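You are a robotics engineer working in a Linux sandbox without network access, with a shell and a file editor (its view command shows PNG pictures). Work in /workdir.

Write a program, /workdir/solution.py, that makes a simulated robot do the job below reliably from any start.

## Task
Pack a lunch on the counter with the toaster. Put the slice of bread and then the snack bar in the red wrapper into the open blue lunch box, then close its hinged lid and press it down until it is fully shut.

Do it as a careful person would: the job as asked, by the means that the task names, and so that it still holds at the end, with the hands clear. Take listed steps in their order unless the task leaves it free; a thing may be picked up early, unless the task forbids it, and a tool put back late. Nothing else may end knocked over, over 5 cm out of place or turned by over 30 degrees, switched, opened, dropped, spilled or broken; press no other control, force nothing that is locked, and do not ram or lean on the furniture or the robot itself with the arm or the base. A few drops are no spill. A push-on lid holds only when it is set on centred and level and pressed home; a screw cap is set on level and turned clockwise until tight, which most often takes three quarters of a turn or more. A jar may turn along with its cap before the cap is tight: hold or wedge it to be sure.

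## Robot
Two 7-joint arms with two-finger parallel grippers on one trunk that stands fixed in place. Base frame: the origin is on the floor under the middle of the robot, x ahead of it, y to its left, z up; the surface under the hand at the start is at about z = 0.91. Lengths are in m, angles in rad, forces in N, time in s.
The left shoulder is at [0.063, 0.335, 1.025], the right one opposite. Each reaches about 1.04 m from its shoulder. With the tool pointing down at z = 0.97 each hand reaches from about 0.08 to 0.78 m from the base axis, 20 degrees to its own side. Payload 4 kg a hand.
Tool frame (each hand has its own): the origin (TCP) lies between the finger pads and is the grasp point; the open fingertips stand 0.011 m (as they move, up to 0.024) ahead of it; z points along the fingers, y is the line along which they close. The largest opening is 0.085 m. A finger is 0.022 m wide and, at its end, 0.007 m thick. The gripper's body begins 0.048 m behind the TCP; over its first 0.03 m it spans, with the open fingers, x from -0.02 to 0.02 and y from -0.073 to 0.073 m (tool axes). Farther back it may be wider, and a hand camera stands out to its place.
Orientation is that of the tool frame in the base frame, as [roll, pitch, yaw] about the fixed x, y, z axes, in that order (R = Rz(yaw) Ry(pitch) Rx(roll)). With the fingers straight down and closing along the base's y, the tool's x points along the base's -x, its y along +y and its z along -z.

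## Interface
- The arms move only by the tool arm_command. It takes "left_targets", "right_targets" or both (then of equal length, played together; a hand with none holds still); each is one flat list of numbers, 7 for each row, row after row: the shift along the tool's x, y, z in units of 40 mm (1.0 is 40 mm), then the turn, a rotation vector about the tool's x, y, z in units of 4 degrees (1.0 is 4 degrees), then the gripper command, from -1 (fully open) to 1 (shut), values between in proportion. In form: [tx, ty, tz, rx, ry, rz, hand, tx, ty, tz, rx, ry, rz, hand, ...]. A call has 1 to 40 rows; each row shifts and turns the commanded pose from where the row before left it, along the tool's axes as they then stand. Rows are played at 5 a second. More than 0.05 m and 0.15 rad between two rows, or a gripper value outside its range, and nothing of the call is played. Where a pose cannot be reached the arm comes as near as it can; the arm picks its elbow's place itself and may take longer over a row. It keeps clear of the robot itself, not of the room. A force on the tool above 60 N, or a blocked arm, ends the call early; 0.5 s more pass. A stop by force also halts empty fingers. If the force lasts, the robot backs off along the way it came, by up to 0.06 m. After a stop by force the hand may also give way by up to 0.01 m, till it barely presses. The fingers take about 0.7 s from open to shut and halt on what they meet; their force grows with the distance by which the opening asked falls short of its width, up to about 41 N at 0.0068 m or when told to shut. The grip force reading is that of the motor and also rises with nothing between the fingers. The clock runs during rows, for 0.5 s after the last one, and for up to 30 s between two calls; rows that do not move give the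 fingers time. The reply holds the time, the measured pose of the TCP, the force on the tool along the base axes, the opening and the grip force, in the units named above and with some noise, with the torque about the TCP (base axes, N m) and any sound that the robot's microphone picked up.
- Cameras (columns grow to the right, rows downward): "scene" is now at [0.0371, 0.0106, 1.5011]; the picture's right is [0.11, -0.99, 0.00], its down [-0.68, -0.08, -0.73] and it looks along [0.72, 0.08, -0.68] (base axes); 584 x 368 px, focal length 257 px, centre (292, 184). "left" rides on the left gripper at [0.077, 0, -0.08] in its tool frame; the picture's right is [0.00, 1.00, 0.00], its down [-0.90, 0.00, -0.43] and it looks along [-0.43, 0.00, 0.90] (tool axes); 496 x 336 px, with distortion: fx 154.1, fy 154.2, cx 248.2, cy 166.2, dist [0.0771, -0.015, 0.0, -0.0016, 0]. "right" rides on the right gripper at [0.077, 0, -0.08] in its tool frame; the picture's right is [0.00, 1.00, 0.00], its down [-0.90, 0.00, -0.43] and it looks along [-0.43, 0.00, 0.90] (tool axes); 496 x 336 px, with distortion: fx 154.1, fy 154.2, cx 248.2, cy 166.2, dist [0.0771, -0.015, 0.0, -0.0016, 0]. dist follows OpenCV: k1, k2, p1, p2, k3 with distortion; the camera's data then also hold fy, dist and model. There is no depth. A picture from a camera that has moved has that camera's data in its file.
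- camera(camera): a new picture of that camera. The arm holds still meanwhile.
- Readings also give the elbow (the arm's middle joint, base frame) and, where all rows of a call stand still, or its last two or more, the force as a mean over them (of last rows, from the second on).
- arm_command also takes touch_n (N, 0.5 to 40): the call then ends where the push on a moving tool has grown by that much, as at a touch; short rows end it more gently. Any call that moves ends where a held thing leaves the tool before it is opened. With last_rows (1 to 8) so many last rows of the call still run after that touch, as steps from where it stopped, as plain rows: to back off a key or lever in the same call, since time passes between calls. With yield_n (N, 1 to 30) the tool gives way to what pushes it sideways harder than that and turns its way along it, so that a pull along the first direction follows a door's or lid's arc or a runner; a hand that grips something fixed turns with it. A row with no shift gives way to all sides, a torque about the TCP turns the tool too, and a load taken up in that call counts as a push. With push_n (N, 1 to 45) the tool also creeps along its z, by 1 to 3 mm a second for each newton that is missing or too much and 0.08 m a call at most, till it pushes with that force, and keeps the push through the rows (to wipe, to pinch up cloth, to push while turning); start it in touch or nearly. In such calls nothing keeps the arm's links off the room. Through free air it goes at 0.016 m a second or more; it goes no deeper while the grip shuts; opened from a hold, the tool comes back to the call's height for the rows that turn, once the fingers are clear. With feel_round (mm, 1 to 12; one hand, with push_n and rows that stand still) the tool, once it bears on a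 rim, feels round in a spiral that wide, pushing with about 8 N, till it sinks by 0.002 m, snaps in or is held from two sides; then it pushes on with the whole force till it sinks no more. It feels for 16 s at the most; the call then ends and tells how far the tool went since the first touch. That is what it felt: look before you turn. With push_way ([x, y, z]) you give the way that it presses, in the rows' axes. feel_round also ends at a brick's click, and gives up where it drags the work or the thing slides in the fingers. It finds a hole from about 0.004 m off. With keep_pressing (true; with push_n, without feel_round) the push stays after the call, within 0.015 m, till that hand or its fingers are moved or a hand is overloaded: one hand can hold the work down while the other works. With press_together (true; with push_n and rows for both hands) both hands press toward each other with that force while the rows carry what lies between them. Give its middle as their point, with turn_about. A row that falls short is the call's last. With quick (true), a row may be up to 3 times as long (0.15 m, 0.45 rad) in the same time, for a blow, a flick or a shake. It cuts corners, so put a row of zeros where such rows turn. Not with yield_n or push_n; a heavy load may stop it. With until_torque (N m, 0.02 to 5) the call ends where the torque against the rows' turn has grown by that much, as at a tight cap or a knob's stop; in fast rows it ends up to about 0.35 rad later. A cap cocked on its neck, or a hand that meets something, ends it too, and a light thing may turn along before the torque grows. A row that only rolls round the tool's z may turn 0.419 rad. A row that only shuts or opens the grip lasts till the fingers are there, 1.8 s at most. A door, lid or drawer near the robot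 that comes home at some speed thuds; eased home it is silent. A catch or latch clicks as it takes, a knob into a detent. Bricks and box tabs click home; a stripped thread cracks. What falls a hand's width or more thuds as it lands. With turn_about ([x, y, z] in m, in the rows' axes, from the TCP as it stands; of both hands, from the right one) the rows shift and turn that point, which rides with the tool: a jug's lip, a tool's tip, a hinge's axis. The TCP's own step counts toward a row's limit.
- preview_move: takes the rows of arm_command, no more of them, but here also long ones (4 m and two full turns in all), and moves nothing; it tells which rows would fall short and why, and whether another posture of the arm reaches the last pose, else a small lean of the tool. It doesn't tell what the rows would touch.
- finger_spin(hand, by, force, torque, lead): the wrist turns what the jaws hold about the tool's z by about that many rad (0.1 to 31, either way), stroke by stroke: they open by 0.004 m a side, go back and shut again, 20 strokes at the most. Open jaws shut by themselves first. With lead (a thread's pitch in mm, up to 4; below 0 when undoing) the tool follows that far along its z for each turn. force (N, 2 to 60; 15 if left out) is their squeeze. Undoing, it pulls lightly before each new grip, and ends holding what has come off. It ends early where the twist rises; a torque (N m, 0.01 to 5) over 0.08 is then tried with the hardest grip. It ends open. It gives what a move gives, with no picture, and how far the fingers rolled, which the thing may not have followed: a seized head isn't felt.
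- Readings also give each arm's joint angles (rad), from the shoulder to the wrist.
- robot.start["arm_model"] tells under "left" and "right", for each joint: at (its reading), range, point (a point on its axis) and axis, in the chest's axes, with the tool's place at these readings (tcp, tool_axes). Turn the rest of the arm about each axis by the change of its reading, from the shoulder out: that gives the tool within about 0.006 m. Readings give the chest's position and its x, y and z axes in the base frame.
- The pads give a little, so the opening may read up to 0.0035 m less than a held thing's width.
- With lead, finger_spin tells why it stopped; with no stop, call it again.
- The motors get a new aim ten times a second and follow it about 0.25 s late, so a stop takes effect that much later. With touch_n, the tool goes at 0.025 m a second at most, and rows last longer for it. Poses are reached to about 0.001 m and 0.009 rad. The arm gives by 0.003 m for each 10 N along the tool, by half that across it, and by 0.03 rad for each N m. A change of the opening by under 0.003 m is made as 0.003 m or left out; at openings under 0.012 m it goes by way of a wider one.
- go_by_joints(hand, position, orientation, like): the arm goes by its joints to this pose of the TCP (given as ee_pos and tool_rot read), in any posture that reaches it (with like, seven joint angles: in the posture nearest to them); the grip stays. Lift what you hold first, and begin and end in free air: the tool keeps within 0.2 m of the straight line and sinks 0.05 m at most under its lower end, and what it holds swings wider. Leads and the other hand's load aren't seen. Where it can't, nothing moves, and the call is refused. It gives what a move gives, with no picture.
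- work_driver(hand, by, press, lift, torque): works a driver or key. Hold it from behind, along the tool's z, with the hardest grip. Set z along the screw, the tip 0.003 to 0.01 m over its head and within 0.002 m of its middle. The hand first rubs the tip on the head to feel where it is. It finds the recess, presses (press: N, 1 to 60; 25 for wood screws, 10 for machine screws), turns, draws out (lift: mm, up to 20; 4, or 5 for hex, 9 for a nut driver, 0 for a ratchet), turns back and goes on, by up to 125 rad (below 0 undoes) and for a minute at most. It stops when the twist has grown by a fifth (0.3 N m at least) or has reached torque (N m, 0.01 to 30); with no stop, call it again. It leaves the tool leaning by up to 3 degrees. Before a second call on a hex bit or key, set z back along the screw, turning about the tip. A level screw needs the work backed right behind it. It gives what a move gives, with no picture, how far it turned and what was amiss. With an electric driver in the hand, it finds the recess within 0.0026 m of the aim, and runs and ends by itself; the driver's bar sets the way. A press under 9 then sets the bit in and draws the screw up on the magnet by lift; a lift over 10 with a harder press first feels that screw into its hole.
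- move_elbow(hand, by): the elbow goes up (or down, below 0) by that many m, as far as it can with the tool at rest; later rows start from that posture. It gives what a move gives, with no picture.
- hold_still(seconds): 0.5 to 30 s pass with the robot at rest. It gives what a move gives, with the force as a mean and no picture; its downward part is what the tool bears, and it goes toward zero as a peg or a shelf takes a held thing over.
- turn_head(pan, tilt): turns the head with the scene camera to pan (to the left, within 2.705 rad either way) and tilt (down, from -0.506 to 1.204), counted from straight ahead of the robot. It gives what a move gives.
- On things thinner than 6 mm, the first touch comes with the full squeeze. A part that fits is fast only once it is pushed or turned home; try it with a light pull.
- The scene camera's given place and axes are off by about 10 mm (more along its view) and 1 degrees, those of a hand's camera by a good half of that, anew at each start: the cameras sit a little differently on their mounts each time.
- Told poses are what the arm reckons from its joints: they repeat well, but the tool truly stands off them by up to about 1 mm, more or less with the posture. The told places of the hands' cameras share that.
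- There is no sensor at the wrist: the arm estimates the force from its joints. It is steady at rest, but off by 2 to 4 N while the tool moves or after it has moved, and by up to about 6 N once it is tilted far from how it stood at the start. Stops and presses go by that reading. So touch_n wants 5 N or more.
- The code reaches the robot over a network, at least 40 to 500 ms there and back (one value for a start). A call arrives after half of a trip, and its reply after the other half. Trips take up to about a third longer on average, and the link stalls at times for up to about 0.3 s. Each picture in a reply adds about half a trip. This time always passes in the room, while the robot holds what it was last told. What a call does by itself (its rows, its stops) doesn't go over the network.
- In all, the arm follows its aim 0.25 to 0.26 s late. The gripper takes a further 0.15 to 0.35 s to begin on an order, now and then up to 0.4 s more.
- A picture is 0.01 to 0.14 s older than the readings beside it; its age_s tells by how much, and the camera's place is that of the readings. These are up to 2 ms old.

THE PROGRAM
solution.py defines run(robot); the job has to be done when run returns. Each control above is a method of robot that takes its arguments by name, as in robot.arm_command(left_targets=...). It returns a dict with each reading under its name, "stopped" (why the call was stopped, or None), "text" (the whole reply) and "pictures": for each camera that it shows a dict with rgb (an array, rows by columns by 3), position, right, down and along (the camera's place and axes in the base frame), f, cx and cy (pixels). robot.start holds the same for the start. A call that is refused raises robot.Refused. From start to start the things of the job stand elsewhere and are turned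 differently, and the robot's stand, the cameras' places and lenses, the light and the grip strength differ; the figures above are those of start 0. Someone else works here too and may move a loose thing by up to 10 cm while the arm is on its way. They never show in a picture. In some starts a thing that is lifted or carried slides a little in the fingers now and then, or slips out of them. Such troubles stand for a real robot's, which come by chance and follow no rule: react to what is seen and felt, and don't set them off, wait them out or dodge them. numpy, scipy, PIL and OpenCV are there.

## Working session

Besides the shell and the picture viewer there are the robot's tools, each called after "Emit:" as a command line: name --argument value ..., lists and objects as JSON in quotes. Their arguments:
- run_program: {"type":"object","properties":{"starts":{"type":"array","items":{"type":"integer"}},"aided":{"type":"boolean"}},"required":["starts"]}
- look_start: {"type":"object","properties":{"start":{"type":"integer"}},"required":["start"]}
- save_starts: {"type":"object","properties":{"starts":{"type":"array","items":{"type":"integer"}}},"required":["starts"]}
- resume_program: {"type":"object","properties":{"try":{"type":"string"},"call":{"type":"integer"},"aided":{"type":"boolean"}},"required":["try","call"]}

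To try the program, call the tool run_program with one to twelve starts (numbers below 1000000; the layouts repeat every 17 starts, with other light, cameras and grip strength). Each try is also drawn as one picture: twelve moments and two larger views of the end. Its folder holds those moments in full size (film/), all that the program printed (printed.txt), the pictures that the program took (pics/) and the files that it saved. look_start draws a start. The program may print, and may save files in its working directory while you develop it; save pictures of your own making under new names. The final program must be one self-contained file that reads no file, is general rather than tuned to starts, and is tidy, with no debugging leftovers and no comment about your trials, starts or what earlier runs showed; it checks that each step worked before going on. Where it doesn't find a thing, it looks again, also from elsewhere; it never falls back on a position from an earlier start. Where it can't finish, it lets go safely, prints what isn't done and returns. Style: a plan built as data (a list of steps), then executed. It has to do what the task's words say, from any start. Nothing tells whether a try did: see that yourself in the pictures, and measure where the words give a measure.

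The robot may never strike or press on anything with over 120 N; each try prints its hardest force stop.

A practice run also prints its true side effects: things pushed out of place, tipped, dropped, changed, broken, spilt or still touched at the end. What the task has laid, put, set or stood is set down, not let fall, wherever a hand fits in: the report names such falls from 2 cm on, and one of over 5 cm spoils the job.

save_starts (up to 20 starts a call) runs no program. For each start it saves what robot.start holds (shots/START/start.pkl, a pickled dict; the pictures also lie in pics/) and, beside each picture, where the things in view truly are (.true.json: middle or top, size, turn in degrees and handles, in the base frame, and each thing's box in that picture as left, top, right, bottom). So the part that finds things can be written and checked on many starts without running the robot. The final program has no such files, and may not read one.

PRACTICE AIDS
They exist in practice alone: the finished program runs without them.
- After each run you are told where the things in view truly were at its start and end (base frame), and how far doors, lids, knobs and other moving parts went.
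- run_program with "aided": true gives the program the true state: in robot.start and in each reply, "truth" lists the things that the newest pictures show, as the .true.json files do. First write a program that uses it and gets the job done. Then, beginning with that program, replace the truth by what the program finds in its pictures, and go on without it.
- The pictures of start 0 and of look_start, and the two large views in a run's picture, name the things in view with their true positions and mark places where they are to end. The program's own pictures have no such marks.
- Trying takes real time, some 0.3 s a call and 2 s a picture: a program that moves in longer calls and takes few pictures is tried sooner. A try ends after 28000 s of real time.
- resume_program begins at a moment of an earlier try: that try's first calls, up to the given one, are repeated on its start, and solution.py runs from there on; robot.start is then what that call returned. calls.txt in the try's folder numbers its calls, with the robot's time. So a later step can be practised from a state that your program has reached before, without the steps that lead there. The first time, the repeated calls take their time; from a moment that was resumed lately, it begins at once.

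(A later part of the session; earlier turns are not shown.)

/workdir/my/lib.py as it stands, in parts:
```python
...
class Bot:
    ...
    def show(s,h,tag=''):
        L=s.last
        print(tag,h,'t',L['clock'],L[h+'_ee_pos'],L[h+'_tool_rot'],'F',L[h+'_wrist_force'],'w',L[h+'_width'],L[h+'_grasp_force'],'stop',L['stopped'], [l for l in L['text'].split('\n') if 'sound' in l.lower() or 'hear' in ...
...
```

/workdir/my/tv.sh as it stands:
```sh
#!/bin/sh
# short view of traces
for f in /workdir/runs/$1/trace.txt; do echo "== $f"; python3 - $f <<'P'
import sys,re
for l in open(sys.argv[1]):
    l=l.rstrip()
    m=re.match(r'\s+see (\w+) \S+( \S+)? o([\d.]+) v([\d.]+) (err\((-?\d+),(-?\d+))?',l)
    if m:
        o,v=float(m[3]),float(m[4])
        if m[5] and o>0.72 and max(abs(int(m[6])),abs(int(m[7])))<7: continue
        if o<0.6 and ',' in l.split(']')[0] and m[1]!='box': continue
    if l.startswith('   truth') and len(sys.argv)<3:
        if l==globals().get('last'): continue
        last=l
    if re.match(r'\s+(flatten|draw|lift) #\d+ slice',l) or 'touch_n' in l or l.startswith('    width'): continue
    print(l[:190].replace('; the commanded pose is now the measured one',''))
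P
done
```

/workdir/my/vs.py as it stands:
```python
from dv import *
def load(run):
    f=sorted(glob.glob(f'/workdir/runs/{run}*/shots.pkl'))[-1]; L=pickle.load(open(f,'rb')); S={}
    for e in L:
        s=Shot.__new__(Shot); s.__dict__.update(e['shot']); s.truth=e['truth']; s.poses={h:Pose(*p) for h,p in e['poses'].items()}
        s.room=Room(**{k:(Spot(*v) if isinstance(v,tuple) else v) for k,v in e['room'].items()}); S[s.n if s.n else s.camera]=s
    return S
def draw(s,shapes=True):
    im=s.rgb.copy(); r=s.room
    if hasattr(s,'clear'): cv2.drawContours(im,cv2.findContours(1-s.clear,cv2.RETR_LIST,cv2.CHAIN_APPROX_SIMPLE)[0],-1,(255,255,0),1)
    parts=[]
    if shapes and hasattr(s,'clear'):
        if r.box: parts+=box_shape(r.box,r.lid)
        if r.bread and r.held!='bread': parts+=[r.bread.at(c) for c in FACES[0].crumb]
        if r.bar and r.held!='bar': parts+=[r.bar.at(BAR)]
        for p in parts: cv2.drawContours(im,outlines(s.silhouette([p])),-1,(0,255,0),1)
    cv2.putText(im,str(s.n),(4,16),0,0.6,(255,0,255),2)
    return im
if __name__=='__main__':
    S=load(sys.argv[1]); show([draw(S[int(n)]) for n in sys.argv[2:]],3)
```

Emit:
run_program --starts '[225,223,227,228,230,233,235,236]' --aided true

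```text
start 225: the program ran to its end; ended at 304 s after 156 calls; force stops 0; side effects: none; picture: runs/041_start225/film.png
truly, at the start (base frame, m): slice of bread middle [0.433, 0.163, 0.917]; lunch box middle [0.662, 0.027, 0.931], turned -64.0 degrees; snack bar middle [0.372, -0.015, 0.921], turned 123.0 degrees; lunch box lid middle [0.762, 0.076, 1.02], turned to 105.0 degrees (shut 0.0, open 105.0); lime middle [0.45, -0.27, 0.933], turned -90.0 degrees; toaster browning dial middle [0.571, -0.23, 0.948], turned to 100.0 degrees (shut 0.0, open 250.0); toaster lever middle [0.681, -0.2, 1.036], slid to -0.0 (shut 0.0, open 0.076); range oven dial middle [0.332, 0.3, 0.857], turned to 0.0 degrees (shut 0.0, open 260.0); toaster middle [0.712, -0.2, 1.005], turned -90.0 degrees
truly, at the end (base frame, m): lunch box middle [0.654, 0.028, 0.931], turned -64.0 degrees; lunch box lid middle [0.652, 0.027, 0.977], turned to -0.0 degrees (shut 0.0, open 105.0); range front left knob middle [0.332, 0.715, 0.857], turned to 180.0 degrees (shut 180.0, open 0.0); saucepan lid middle [0.5, 0.721, 1.035], turned -90.0 degrees; range back left knob middle [0.332, 0.611, 0.857], turned to 180.0 degrees (shut 180.0, open 0.0); sponge middle [0.41, 0.88, 0.926]; saucepan middle [0.5, 0.637, 0.969], turned -90.0 degrees; range back right knob middle [0.332, 0.507, 0.857], turned to 180.0 degrees (shut 180.0, open 0.0)
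truly, parts that move: lunch box lid turns from 0 (shut) to 105 (open) degrees: 105 at the start, -0 to 105 on the way, -0 at the end; toaster browning dial turns from 0 (shut) to 250 (open) degrees: 100 at the start, 100 to 100 on the way, 100 at the end; toaster lever slides from 0 (shut) to 76 (open) mm: -0 at the start, -0 to -0 on the way, -0 at the end; range oven dial turns from 0 (shut) to 260 (open) degrees: 0 at the start, 0 to 0 on the way, 0 at the end; range front right knob turns from 180 (shut) to 0 (open) degrees: 180 at the start, 180 to 180 on the way, 180 at the end; range back right knob turns from 180 (shut) to 0 (open) degrees: 180 at the start, 180 to 180 on the way, 180 at the end; range back left knob turns from 180 (shut) to 0 (open) degrees: 180 at the start, 180 to 180 on the way, 180 at the end; range front left knob turns from 180 (shut) to 0 (open) degrees: 180 at the start, 180 to 180 on the way, 180 at the end
Setback at 'take the snack bar': the bar is no longer seen where it was
Done: the bread and the snack bar are in the lunch box, and its lid is shut.

start 223: the program ran to its end; ended at 487 s after 191 calls; force stops 0; side effects: none; picture: runs/041_start223/film.png
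truly, at the start (base frame, m): slice of bread middle [0.419, 0.149, 0.917]; lunch box middle [0.672, 0.028, 0.931], turned 41.0 degrees; snack bar middle [0.376, -0.009, 0.921], turned -72.0 degrees; lunch box lid middle [0.598, 0.112, 1.02], turned to 105.0 degrees (shut 0.0, open 105.0); lime middle [0.45, -0.174, 0.933], turned -90.0 degrees; toaster browning dial middle [0.571, -0.23, 0.948], turned to 100.0 degrees (shut 0.0, open 250.0); toaster lever middle [0.681, -0.2, 1.036], slid to -0.0 (shut 0.0, open 0.076); range oven dial middle [0.332, 0.3, 0.857], turned to 0.0 degrees (shut 0.0, open 260.0); toaster middle [0.712, -0.2, 1.005], turned -90.0 degrees
truly, at the end (base frame, m): slice of bread middle [0.69, 0.05, 0.92]; lunch box middle [0.668, 0.029, 0.931], turned 41.0 degrees; snack bar middle [0.686, 0.034, 0.936], turned 41.0 degrees; lunch box lid middle [0.669, 0.027, 0.977], turned to -0.0 degrees (shut 0.0, open 105.0); range front left knob middle [0.332, 0.715, 0.857], turned to 180.0 degrees (shut 180.0, open 0.0); saucepan lid middle [0.5, 0.721, 1.035], turned -90.0 degrees; range back left knob middle [0.332, 0.611, 0.857], turned to 180.0 degrees (shut 180.0, open 0.0); saucepan middle [0.5, 0.637, 0.969], turned -90.0 degrees; range back right knob middle [0.332, 0.507, 0.857], turned to 180.0 degrees (shut 180.0, open 0.0)
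truly, parts that move: lunch box lid turns from 0 (shut) to 105 (open) degrees: 105 at the start, -0 to 105 on the way, -0 at the end; toaster browning dial turns from 0 (shut) to 250 (open) degrees: 100 at the start, 100 to 100 on the way, 100 at the end; toaster lever slides from 0 (shut) to 76 (open) mm: -0 at the start, -0 to -0 on the way, -0 at the end; range oven dial turns from 0 (shut) to 260 (open) degrees: 0 at the start, 0 to 0 on the way, 0 at the end; range front right knob turns from 180 (shut) to 0 (open) degrees: 180 at the start, 180 to 180 on the way, 180 at the end; range back right knob turns from 180 (shut) to 0 (open) degrees: 180 at the start, 180 to 180 on the way, 180 at the end; range back left knob turns from 180 (shut) to 0 (open) degrees: 180 at the start, 180 to 180 on the way, 180 at the end; range front left knob turns from 180 (shut) to 0 (open) degrees: 180 at the start, 180 to 180 on the way, 180 at the end
Setback at 'take the bread': there is no clear way to take the bread
Setback at 'take the bread': there is no clear way to take the bread
Done: the bread and the snack bar are in the lunch box, and its lid is shut.

start 227: the program ran to its end; ended at 308 s after 158 calls; force stops 0; side effects: none; picture: runs/041_start227/film.png
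truly, at the start (base frame, m): slice of bread middle [0.435, 0.107, 0.917]; lunch box middle [0.65, 0.059, 0.931], turned 176.0 degrees; snack bar middle [0.384, -0.089, 0.921], turned -93.0 degrees; lunch box lid middle [0.643, -0.053, 1.02], turned to 105.0 degrees (shut 0.0, open 105.0); lime middle [0.45, -0.265, 0.933], turned -90.0 degrees; toaster cancel button middle [0.575, -0.17, 0.948], slid to -0.0 (shut 0.0, open 0.002); toaster browning dial middle [0.571, -0.23, 0.948], turned to 100.0 degrees (shut 0.0, open 250.0); range oven dial middle [0.332, 0.3, 0.857], turned to 0.0 degrees (shut 0.0, open 260.0); toaster lever middle [0.681, -0.2, 1.036], slid to -0.0 (shut 0.0, open 0.076); range front right knob middle [0.332, 0.404, 0.857], turned to 180.0 degrees (shut 180.0, open 0.0); toaster middle [0.712, -0.2, 1.005], turned -90.0 degrees
truly, at the end (base frame, m): slice of bread middle [0.683, 0.056, 0.921]; lunch box middle [0.651, 0.058, 0.931], turned 176.0 degrees; snack bar middle [0.67, 0.062, 0.937], turned -5.0 degrees; lunch box lid middle [0.651, 0.061, 0.977], turned to -0.0 degrees (shut 0.0, open 105.0); range back left knob middle [0.332, 0.611, 0.857], turned to 180.0 degrees (shut 180.0, open 0.0); saucepan middle [0.5, 0.637, 0.969], turned -90.0 degrees; range back right knob middle [0.332, 0.507, 0.857], turned to 180.0 degrees (shut 180.0, open 0.0)
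truly, parts that move: lunch box lid turns from 0 (shut) to 105 (open) degrees: 105 at the start, -0 to 105 on the way, -0 at the end; toaster cancel button slides from 0 (shut) to 2 (open) mm: -0 at the start, -0 to -0 on the way, -0 at the end; toaster browning dial turns from 0 (shut) to 250 (open) degrees: 100 at the start, 100 to 100 on the way, 100 at the end; range oven dial turns from 0 (shut) to 260 (open) degrees: 0 at the start, 0 to 0 on the way, 0 at the end; toaster lever slides from 0 (shut) to 76 (open) mm: -0 at the start, -0 to -0 on the way, -0 at the end; range front right knob turns from 180 (shut) to 0 (open) degrees: 180 at the start, 180 to 180 on the way, 180 at the end; range back right knob turns from 180 (shut) to 0 (open) degrees: 180 at the start, 180 to 180 on the way, 180 at the end; range back left knob turns from 180 (shut) to 0 (open) degrees: 180 at the start, 180 to 180 on the way, 180 at the end
Done: the bread and the snack bar are in the lunch box, and its lid is shut.

start 228: the program ran to its end; ended at 305 s after 158 calls; force stops 0; side effects: none; picture: runs/041_start228/film.png
truly, at the start (base frame, m): slice of bread middle [0.447, 0.075, 0.917]; lunch box middle [0.674, 0.104, 0.931], turned -166.0 degrees; snack bar middle [0.431, -0.113, 0.921], turned 114.0 degrees; lunch box lid middle [0.702, -0.004, 1.02], turned to 105.0 degrees (shut 0.0, open 105.0); lime middle [0.467, -0.22, 0.933], turned -90.0 degrees; range oven dial middle [0.382, 0.3, 0.857], turned to 0.0 degrees (shut 0.0, open 260.0); toaster browning dial middle [0.621, -0.23, 0.948], turned to 100.0 degrees (shut 0.0, open 250.0); range front right knob middle [0.382, 0.404, 0.857], turned to 180.0 degrees (shut 180.0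, open 0.0); toaster lever middle [0.731, -0.2, 1.036], slid to -0.0 (shut 0.0, open 0.076)
truly, at the end (base frame, m): slice of bread middle [0.69, 0.103, 0.92]; lunch box middle [0.665, 0.096, 0.931], turned -165.0 degrees; snack bar middle [0.682, 0.108, 0.937], turned -165.0 degrees; lunch box lid middle [0.664, 0.099, 0.977], turned to -0.0 degrees (shut 0.0, open 105.0); range front left knob middle [0.382, 0.715, 0.857], turned to 180.0 degrees (shut 180.0, open 0.0); range back left knob middle [0.382, 0.611, 0.857], turned to 180.0 degrees (shut 180.0, open 0.0); saucepan lid middle [0.55, 0.721, 1.035], turned -90.0 degrees; sponge middle [0.46, 0.88, 0.926]; saucepan middle [0.55, 0.637, 0.969], turned -90.0 degrees; range back right knob middle [0.382, 0.507, 0.857], turned to 180.0 degrees (shut 180.0, open 0.0)
truly, parts that move: lunch box lid turns from 0 (shut) to 105 (open) degrees: 105 at the start, -0 to 105 on the way, -0 at the end; range oven dial turns from 0 (shut) to 260 (open) degrees: 0 at the start, 0 to 0 on the way, 0 at the end; toaster browning dial turns from 0 (shut) to 250 (open) degrees: 100 at the start, 100 to 100 on the way, 100 at the end; range front right knob turns from 180 (shut) to 0 (open) degrees: 180 at the start, 180 to 180 on the way, 180 at the end; toaster lever slides from 0 (shut) to 76 (open) mm: -0 at the start, -0 to -0 on the way, -0 at the end; range back right knob turns from 180 (shut) to 0 (open) degrees: 180 at the start, 180 to 180 on the way, 180 at the end; range back left knob turns from 180 (shut) to 0 (open) degrees: 180 at the start, 180 to 180 on the way, 180 at the end; range front left knob turns from 180 (shut) to 0 (open) degrees: 180 at the start, 180 to 180 on the way, 180 at the end
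Done: the bread and the snack bar are in the lunch box, and its lid is shut.

start 230: the program ran to its end; ended at 344 s after 157 calls; force stops 0; side effects: none; picture: runs/041_start230/film.png
truly, at the start (base frame, m): slice of bread middle [0.433, 0.098, 0.917]; lunch box middle [0.651, 0.167, 0.931], turned -156.0 degrees; snack bar middle [0.504, -0.049, 0.921], turned 34.0 degrees; lunch box lid middle [0.697, 0.065, 1.02], turned to 105.0 degrees (shut 0.0, open 105.0); lime middle [0.561, -0.17, 0.933], turned -90.0 degrees; range oven dial middle [0.382, 0.35, 0.857], turned to 0.0 degrees (shut 0.0, open 260.0); toaster browning dial middle [0.622, -0.18, 0.948], turned to 100.0 degrees (shut 0.0, open 250.0); toaster lever middle [0.731, -0.15, 1.036], slid to -0.0 (shut 0.0, open 0.076); range front right knob middle [0.382, 0.454, 0.857], turned to 180.0 degrees (shut 180.0, open 0.0)
truly, at the end (base frame, m): slice of bread middle [0.674, 0.176, 0.921]; lunch box middle [0.648, 0.164, 0.931], turned -155.0 degrees; snack bar middle [0.662, 0.178, 0.937], turned 25.0 degrees; lunch box lid middle [0.647, 0.166, 0.977], turned to -0.0 degrees (shut 0.0, open 105.0); range front left knob middle [0.382, 0.765, 0.857], turned to 180.0 degrees (shut 180.0, open 0.0); range back left knob middle [0.382, 0.661, 0.857], turned to 180.0 degrees (shut 180.0, open 0.0); saucepan lid middle [0.55, 0.771, 1.035], turned -90.0 degrees; range back right knob middle [0.382, 0.558, 0.857], turned to 180.0 degrees (shut 180.0, open 0.0); saucepan middle [0.55, 0.688, 0.969], turned -90.0 degrees; range front right knob middle [0.382, 0.454, 0.857], turned to 180.0 degrees (shut 180.0, open 0.0)
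truly, parts that move: lunch box lid turns from 0 (shut) to 105 (open) degrees: 105 at the start, -0 to 105 on the way, -0 at the end; range oven dial turns from 0 (shut) to 260 (open) degrees: 0 at the start, 0 to 0 on the way, 0 at the end; toaster browning dial turns from 0 (shut) to 250 (open) degrees: 100 at the start, 100 to 100 on the way, 100 at the end; toaster lever slides from 0 (shut) to 76 (open) mm: -0 at the start, -0 to -0 on the way, -0 at the end; range front right knob turns from 180 (shut) to 0 (open) degrees: 180 at the start, 180 to 180 on the way, 180 at the end; range back right knob turns from 180 (shut) to 0 (open) degrees: 180 at the start, 180 to 180 on the way, 180 at the end; range back left knob turns from 180 (shut) to 0 (open) degrees: 180 at the start, 180 to 180 on the way, 180 at the end; range front left knob turns from 180 (shut) to 0 (open) degrees: 180 at the start, 180 to 180 on the way, 180 at the end
Done: the bread and the snack bar are in the lunch box, and its lid is shut.

start 233: the program ran to its end; ended at 333 s after 164 calls; force stops 0; side effects: none; picture: runs/041_start233/film.png
truly, at the start (base frame, m): slice of bread middle [0.421, 0.123, 0.917]; lunch box middle [0.651, 0.058, 0.931], turned 169.0 degrees; snack bar middle [0.426, -0.067, 0.921], turned 170.0 degrees; lunch box lid middle [0.63, -0.052, 1.02], turned to 105.0 degrees (shut 0.0, open 105.0); lime middle [0.45, -0.256, 0.933], turned -90.0 degrees; toaster cancel button middle [0.575, -0.17, 0.948], slid to -0.0 (shut 0.0, open 0.002); toaster browning dial middle [0.571, -0.23, 0.948], turned to 100.0 degrees (shut 0.0, open 250.0); range oven dial middle [0.332, 0.3, 0.857], turned to 0.0 degrees (shut 0.0, open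 260.0); toaster lever middle [0.681, -0.2, 1.036], slid to -0.0 (shut 0.0, open 0.076); range front right knob middle [0.332, 0.404, 0.857], turned to 180.0 degrees (shut 180.0, open 0.0); toaster middle [0.712, -0.2, 1.005], turned -90.0 degrees
truly, at the end (base frame, m): slice of bread middle [0.674, 0.053, 0.921]; lunch box middle [0.651, 0.058, 0.931], turned 169.0 degrees; snack bar middle [0.67, 0.06, 0.937], turned 170.0 degrees; lunch box lid middle [0.651, 0.06, 0.977], turned to -0.0 degrees (shut 0.0, open 105.0); range front left knob middle [0.332, 0.715, 0.857], turned to 180.0 degrees (shut 180.0, open 0.0); saucepan lid middle [0.5, 0.721, 1.035], turned -90.0 degrees; range back left knob middle [0.332, 0.611, 0.857], turned to 180.0 degrees (shut 180.0, open 0.0); sponge middle [0.41, 0.88, 0.926]; saucepan middle [0.5, 0.637, 0.969], turned -90.0 degrees; range back right knob middle [0.332, 0.507, 0.857], turned to 180.0 degrees (shut 180.0, open 0.0)
truly, parts that move: lunch box lid turns from 0 (shut) to 105 (open) degrees: 105 at the start, -0 to 105 on the way, -0 at the end; toaster cancel button slides from 0 (shut) to 2 (open) mm: -0 at the start, -0 to -0 on the way, -0 at the end; toaster browning dial turns from 0 (shut) to 250 (open) degrees: 100 at the start, 100 to 100 on the way, 100 at the end; range oven dial turns from 0 (shut) to 260 (open) degrees: 0 at the start, 0 to 0 on the way, 0 at the end; toaster lever slides from 0 (shut) to 76 (open) mm: -0 at the start, -0 to -0 on the way, -0 at the end; range front right knob turns from 180 (shut) to 0 (open) degrees: 180 at the start, 180 to 180 on the way, 180 at the end; range back right knob turns from 180 (shut) to 0 (open) degrees: 180 at the start, 180 to 180 on the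 way, 180 at the end; range back left knob turns from 180 (shut) to 0 (open) degrees: 180 at the start, 180 to 180 on the way, 180 at the end
Setback at 'take the snack bar': the bar is no longer seen where it was
Done: the bread and the snack bar are in the lunch box, and its lid is shut.

start 235: the program ran to its end; ended at 166 s after 46 calls; force stops 0; side effects: none; picture: runs/041_start235/film.png
truly, at the start (base frame, m): slice of bread middle [0.504, 0.151, 0.917]; lunch box middle [0.736, 0.11, 0.931], turned -165.0 degrees; snack bar middle [0.392, 0.042, 0.921], turned 86.0 degrees; lunch box lid middle [0.765, 0.002, 1.02], turned to 105.0 degrees (shut 0.0, open 105.0); range oven dial middle [0.382, 0.3, 0.857], turned to 0.0 degrees (shut 0.0, open 260.0); lime middle [0.531, -0.22, 0.933], turned -90.0 degrees; toaster browning dial middle [0.621, -0.23, 0.948], turned to 100.0 degrees (shut 0.0, open 250.0); range front right knob middle [0.382, 0.404, 0.857], turned to 180.0 degrees (shut 180.0, open 0.0); toaster lever middle [0.731, -0.2, 1.036], slid to -0.0 (shut 0.0, open 0.076)
truly, at the end (base frame, m): slice of bread middle [0.504, 0.151, 0.917]; lunch box middle [0.736, 0.11, 0.931], turned -165.0 degrees; snack bar middle [0.392, 0.042, 0.921], turned 86.0 degrees; lunch box lid middle [0.765, 0.002, 1.02], turned to 105.0 degrees (shut 0.0, open 105.0); range front left knob middle [0.382, 0.715, 0.857], turned to 180.0 degrees (shut 180.0, open 0.0); range back left knob middle [0.382, 0.611, 0.857], turned to 180.0 degrees (shut 180.0, open 0.0); saucepan lid middle [0.55, 0.721, 1.035], turned -90.0 degrees; saucepan middle [0.55, 0.637, 0.969], turned -90.0 degrees; range back right knob middle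 [0.382, 0.507, 0.857], turned to 180.0 degrees (shut 180.0, open 0.0)
truly, parts that move: lunch box lid turns from 0 (shut) to 105 (open) degrees: 105 at the start, 105 to 105 on the way, 105 at the end; range oven dial turns from 0 (shut) to 260 (open) degrees: 0 at the start, 0 to 0 on the way, 0 at the end; toaster browning dial turns from 0 (shut) to 250 (open) degrees: 100 at the start, 100 to 100 on the way, 100 at the end; range front right knob turns from 180 (shut) to 0 (open) degrees: 180 at the start, 180 to 180 on the way, 180 at the end; toaster lever slides from 0 (shut) to 76 (open) mm: -0 at the start, -0 to -0 on the way, -0 at the end; range back right knob turns from 180 (shut) to 0 (open) degrees: 180 at the start, 180 to 180 on the way, 180 at the end; range back left knob turns from 180 (shut) to 0 (open) degrees: 180 at the start, 180 to 180 on the way, 180 at the end; range front left knob turns from 180 (shut) to 0 (open) degrees: 180 at the start, 180 to 180 on the way, 180 at the end
Setback at 'slide the bread to the counter's edge': the bread is no longer seen where it was
Setback at 'slide the bread to the counter's edge': there is no clear way to slide the bread to the edge
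Setback at 'slide the bread to the counter's edge': there is no clear way to slide the bread to the edge
Setback at 'slide the bread to the counter's edge': there is no clear way to slide the bread to the edge
Setback at 'slide the bread to the counter's edge': there is no clear way to slide the bread to the edge
Setback at 'slide the bread to the counter's edge': there is no clear way to slide the bread to the edge
Setback at 'slide the bread to the counter's edge': there is no clear way to slide the bread to the edge
Setback at 'slide the bread to the counter's edge': there is no clear way to slide the bread to the edge
Setback at 'slide the bread to the counter's edge': there is no clear way to slide the bread to the edge
Setback at 'slide the bread to the counter's edge': there is no clear way to slide the bread to the edge
Setback at 'slide the bread to the counter's edge': there is no clear way to slide the bread to the edge
Setback at 'slide the bread to the counter's edge': there is no clear way to slide the bread to the edge
Setback at 'slide the bread to the counter's edge': there is no clear way to slide the bread to the edge
Setback at 'slide the bread to the counter's edge': there is no clear way to slide the bread to the edge
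Setback at 'slide the bread to the counter's edge': there is no clear way to slide the bread to the edge
Setback at 'slide the bread to the counter's edge': there is no clear way to slide the bread to the edge
Not done: slide the bread to the counter's edge; take the bread; lay the bread in the box; ease the bread flat; take the snack bar; set the snack bar in the box; fold the lid down; press the lid shut; take the hands away

start 236: the program ran to its end; ended at 421 s after 211 calls; force stops 0; side effects: none; picture: runs/041_start236/film.png
truly, at the start (base frame, m): slice of bread middle [0.366, 0.084, 0.917]; lunch box middle [0.598, 0.065, 0.931], turned -23.0 degrees; snack bar middle [0.333, -0.136, 0.921], turned -79.0 degrees; lunch box lid middle [0.641, 0.168, 1.02], turned to 105.0 degrees (shut 0.0, open 105.0); lime middle [0.4, -0.275, 0.933], turned -90.0 degrees; toaster cancel button middle [0.525, -0.17, 0.948], slid to -0.0 (shut 0.0, open 0.002); toaster browning dial middle [0.521, -0.23, 0.948], turned to 100.0 degrees (shut 0.0, open 250.0); toaster lever middle [0.631, -0.2, 1.036], slid to -0.0 (shut 0.0, open 0.076); toaster middle [0.662, -0.2, 1.005], turned -90.0 degrees; range oven dial middle [0.282, 0.3, 0.857], turned to 0.0 degrees (shut 0.0, open 260.0)
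truly, at the end (base frame, m): lunch box middle [0.594, 0.066, 0.931], turned -23.0 degrees; lunch box lid middle [0.593, 0.063, 0.977], turned to -0.0 degrees (shut 0.0, open 105.0); saucepan lid middle [0.45, 0.721, 1.035], turned -90.0 degrees; range front left knob middle [0.282, 0.715, 0.857], turned to 180.0 degrees (shut 180.0, open 0.0); saucepan middle [0.45, 0.637, 0.969], turned -90.0 degrees; range back left knob middle [0.282, 0.611, 0.857], turned to 180.0 degrees (shut 180.0, open 0.0); range back right knob middle [0.282, 0.507, 0.857], turned to 180.0 degrees (shut 180.0, open 0.0)
truly, parts that move: lunch box lid turns from 0 (shut) to 105 (open) degrees: 105 at the start, -0 to 105 on the way, -0 at the end; toaster cancel button slides from 0 (shut) to 2 (open) mm: -0 at the start, -0 to -0 on the way, -0 at the end; toaster browning dial turns from 0 (shut) to 250 (open) degrees: 100 at the start, 100 to 100 on the way, 100 at the end; toaster lever slides from 0 (shut) to 76 (open) mm: -0 at the start, -0 to -0 on the way, -0 at the end; range oven dial turns from 0 (shut) to 260 (open) degrees: 0 at the start, 0 to 0 on the way, 0 at the end; range front right knob turns from 180 (shut) to 0 (open) degrees: 180 at the start, 180 to 180 on the way, 180 at the end; range back right knob turns from 180 (shut) to 0 (open) degrees: 180 at the start, 180 to 180 on the way, 180 at the end; range back left knob turns from 180 (shut) to 0 (open) degrees: 180 at the start, 180 to 180 on the way, 180 at the end
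Setback at 'take the snack bar': the bar is no longer seen where it was
Done: the bread and the snack bar are in the lunch box, and its lid is shut.
```

```bash
cd /workdir && cp -r src my/src_v2; head -34 runs/041_start235/trace.txt | cut -c1-150; my/tv.sh 041_start223 | head -24 | cut -c1-150; grep -h "close #.*slice" runs/041_*/trace.txt | cut -c1-110; cd my; python3 - <<'E'
from vs import *
S=load('041_start235'); K=[k for k in S if isinstance(k,int)]; print(K); print(S[K[-1]].room)
show([draw(S[k]) for k in K[-4:]],2)
E
```

```text
#0 t0 look over the counter
    see box [28, 33] o0.95 v1.00 err(2,-0,-1d) 
    see bread [28, 33] o0.95 v1.00 err(1,0 yaw-119) 
    see bar [28, 33] o0.94 v1.00 err(1,-0,-1d) 
   truth box[0.736,0.11,0.931]-165.0/0 bread[0.504,0.151,0.917]/0.923 bar[0.392,0.042,0.921]86.0/0 lid 105.0
#33 t75 slide the bread to the counter's edge
  plan slide the bread to the edge: l c0.6 az61 p90 [0.505 0.151 1.012]  55s
    see box [37, 38] o0.95 v0.59 err(0,-5,-1d) 
    see bar [37, 38] o0.87 v1.00 err(-0,0,3d) 
    see bread [37] o0.96 v0.50 err(-1,-1 yaw-119) 
    see bread [40] o0.79 v0.75 err(-164,58 yaw-174) 
  SETBACK the bread is no longer seen where it was
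   truth box[0.736,0.11,0.931]-165.0/0 bread[0.504,0.151,0.917]/0.923 bar[0.392,0.042,0.921]86.0/0 lid 105.0
  #41 back_off l [0.503 0.15  0.95 ] [ 0.    -0.001  0.07 ]
#41 t120 slide the bread to the counter's edge
  SETBACK there is no clear way to slide the bread to the edge
   truth box[0.736,0.11,0.931]-165.0/0 bread[0.504,0.151,0.917]/0.923 bar[0.392,0.042,0.921]86.0/0 lid 105.0
#41 t120 slide the bread to the counter's edge
  SETBACK there is no clear way to slide the bread to the edge
   truth box[0.736,0.11,0.931]-165.0/0 bread[0.504,0.151,0.917]/0.923 bar[0.392,0.042,0.921]86.0/0 lid 105.0
#41 t120 slide the bread to the counter's edge
  SETBACK there is no clear way to slide the bread to the edge
   truth box[0.736,0.11,0.931]-165.0/0 bread[0.504,0.151,0.917]/0.923 bar[0.392,0.042,0.921]86.0/0 lid 105.0
#41 t120 slide the bread to the counter's edge
  SETBACK there is no clear way to slide the bread to the edge
   truth box[0.736,0.11,0.931]-165.0/0 bread[0.504,0.151,0.917]/0.923 bar[0.392,0.042,0.921]86.0/0 lid 105.0
#41 t120 slide the bread to the counter's edge
  SETBACK there is no clear way to slide the bread to the edge
   truth box[0.736,0.11,0.931]-165.0/0 bread[0.504,0.151,0.917]/0.923 bar[0.392,0.042,0.921]86.0/0 lid 105.0
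#41 t120 slide the bread to the counter's edge
  SETBACK there is no clear way to slide the bread to the edge
   truth box[0.736,0.11,0.931]-165.0/0 bread[0.504,0.151,0.917]/0.923 bar[0.392,0.042,0.921]86.0/0 lid 105.0
#41 t120 slide the bread to the counter's edge
  SETBACK there is no clear way to slide the bread to the edge
== /workdir/runs/041_start223/trace.txt
#0 t0 look over the counter
   truth box[0.672,0.028,0.931]41.0/0 bread[0.419,0.149,0.917]/0.923 bar[0.376,-0.009,0.921]-72.0/0 lid 105.0
#34 t71 slide the bread to the counter's edge
  plan slide the bread to the edge: r c0.8 az108 p90 [0.42  0.149 1.012]  82s
    see box [57, 58] o0.00 v0.00
   truth box[0.672,0.028,0.932]41.0/0 bread[0.346,0.147,0.915]/0.923 bar[0.376,-0.009,0.921]-72.0/0 lid 105.0
#58 t156 take the bread
  SETBACK there is no clear way to take the bread
#58 t156 slide the bread to the counter's edge
  plan slide the bread to the edge: r c0.0 az177 p90 [0.344 0.147 1.012]  42s
    see box [60, 61] o0.00 v0.00
    see box [67, 68] o0.00 v0.00
   truth box[0.672,0.028,0.932]41.0/0 bread[0.347,0.146,0.916]/0.923 bar[0.376,-0.009,0.921]-72.0/0 lid 105.0
#68 t196 take the bread
  SETBACK there is no clear way to take the bread
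#68 t196 slide the bread to the counter's edge
  plan slide the bread to the edge: r c0.5 az178 p90 [0.345 0.146 1.012]  49s
    see box [70, 71] o0.00 v0.00
    see box [77, 78] o0.00 v0.00
   truth box[0.672,0.028,0.932]41.0/0 bread[0.349,0.113,0.916]/0.923 bar[0.376,-0.009,0.921]-72.0/0 lid 105.0
#78 t238 take the bread
  plan take the bread: r c6.1 az20 p43 [0.278 0.109 0.954] [-1.57  0.24  0.    0.  ] 8s
    see bar [86, 87] o0.71 v0.50 err(-24,-0,-26d)
      close #90 slice [-39  -8  -4] [ 47 -13  16] [-63  26  84] [ 34  25 101] w 0.0064 3.7 g0.0060/3.9 g0.0060
      close #54 slice [41  9 -5] [-46  11  14] [ 66 -26  78] [-28 -26 106] w 0.0076 3.6 g0.0073/2.7 g0.0073/2.
      close #62 slice [-54 -13  17] [ 51 -12  22] [44 33 97] [-46  35  99] w 0.0097 1.7 g0.0097/1.3 g0.0097/2.
      close #62 slice [-50 -10  11] [ 51 -11  13] [-45  31  96] [44 30 96] w 0.0071 3.3 g0.0068/2.6 g0.0068/2.
      close #64 slice [ 43 -10   4] [-45  -9   4] [-52  25  91] [51 25 91] w 0.0099 2.1 g0.0099/1.6 g0.0099/1.
      close #61 slice [-52 -11  12] [ 53 -12  17] [46 29 94] [-43  31  96] w 0.0093 1.9 g0.0093/1.5 g0.0093/2.
      close #73 slice [52  9 16] [-49  10  17] [ 45 -36  99] [-44 -34  99] w 0.0068 3.3 g0.0068/3.2 g0.0065/2.
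[8, 12, 17, 24, 28, 33, 37, 38, 40]
Room(corner=Spot(place=array([0.3777, 0.2102, 0.91  ]), yaw=np.float64(0.0)), toaster=Spot(place=array([ 0.7681, -0.2019,  0.91  ]), yaw=0.0), fruit=Spot(place=array([ 0.5287, -0.2244,  0.91  ]), yaw=0.0), bread=Spot(place=array([0.5033, 0.1505, 0.91  ]), yaw=-2.0718105700406797), bar=Spot(place=array([0.3932, 0.0418, 0.91  ]), yaw=1.4830874282802347), box=Spot(place=array([0.7377, 0.1096, 0.91  ]), yaw=-2.8910834359265367), box_yaw=-2.8910834359265367, lid=1.8325957145940461, held=None, tumbled=False)
```

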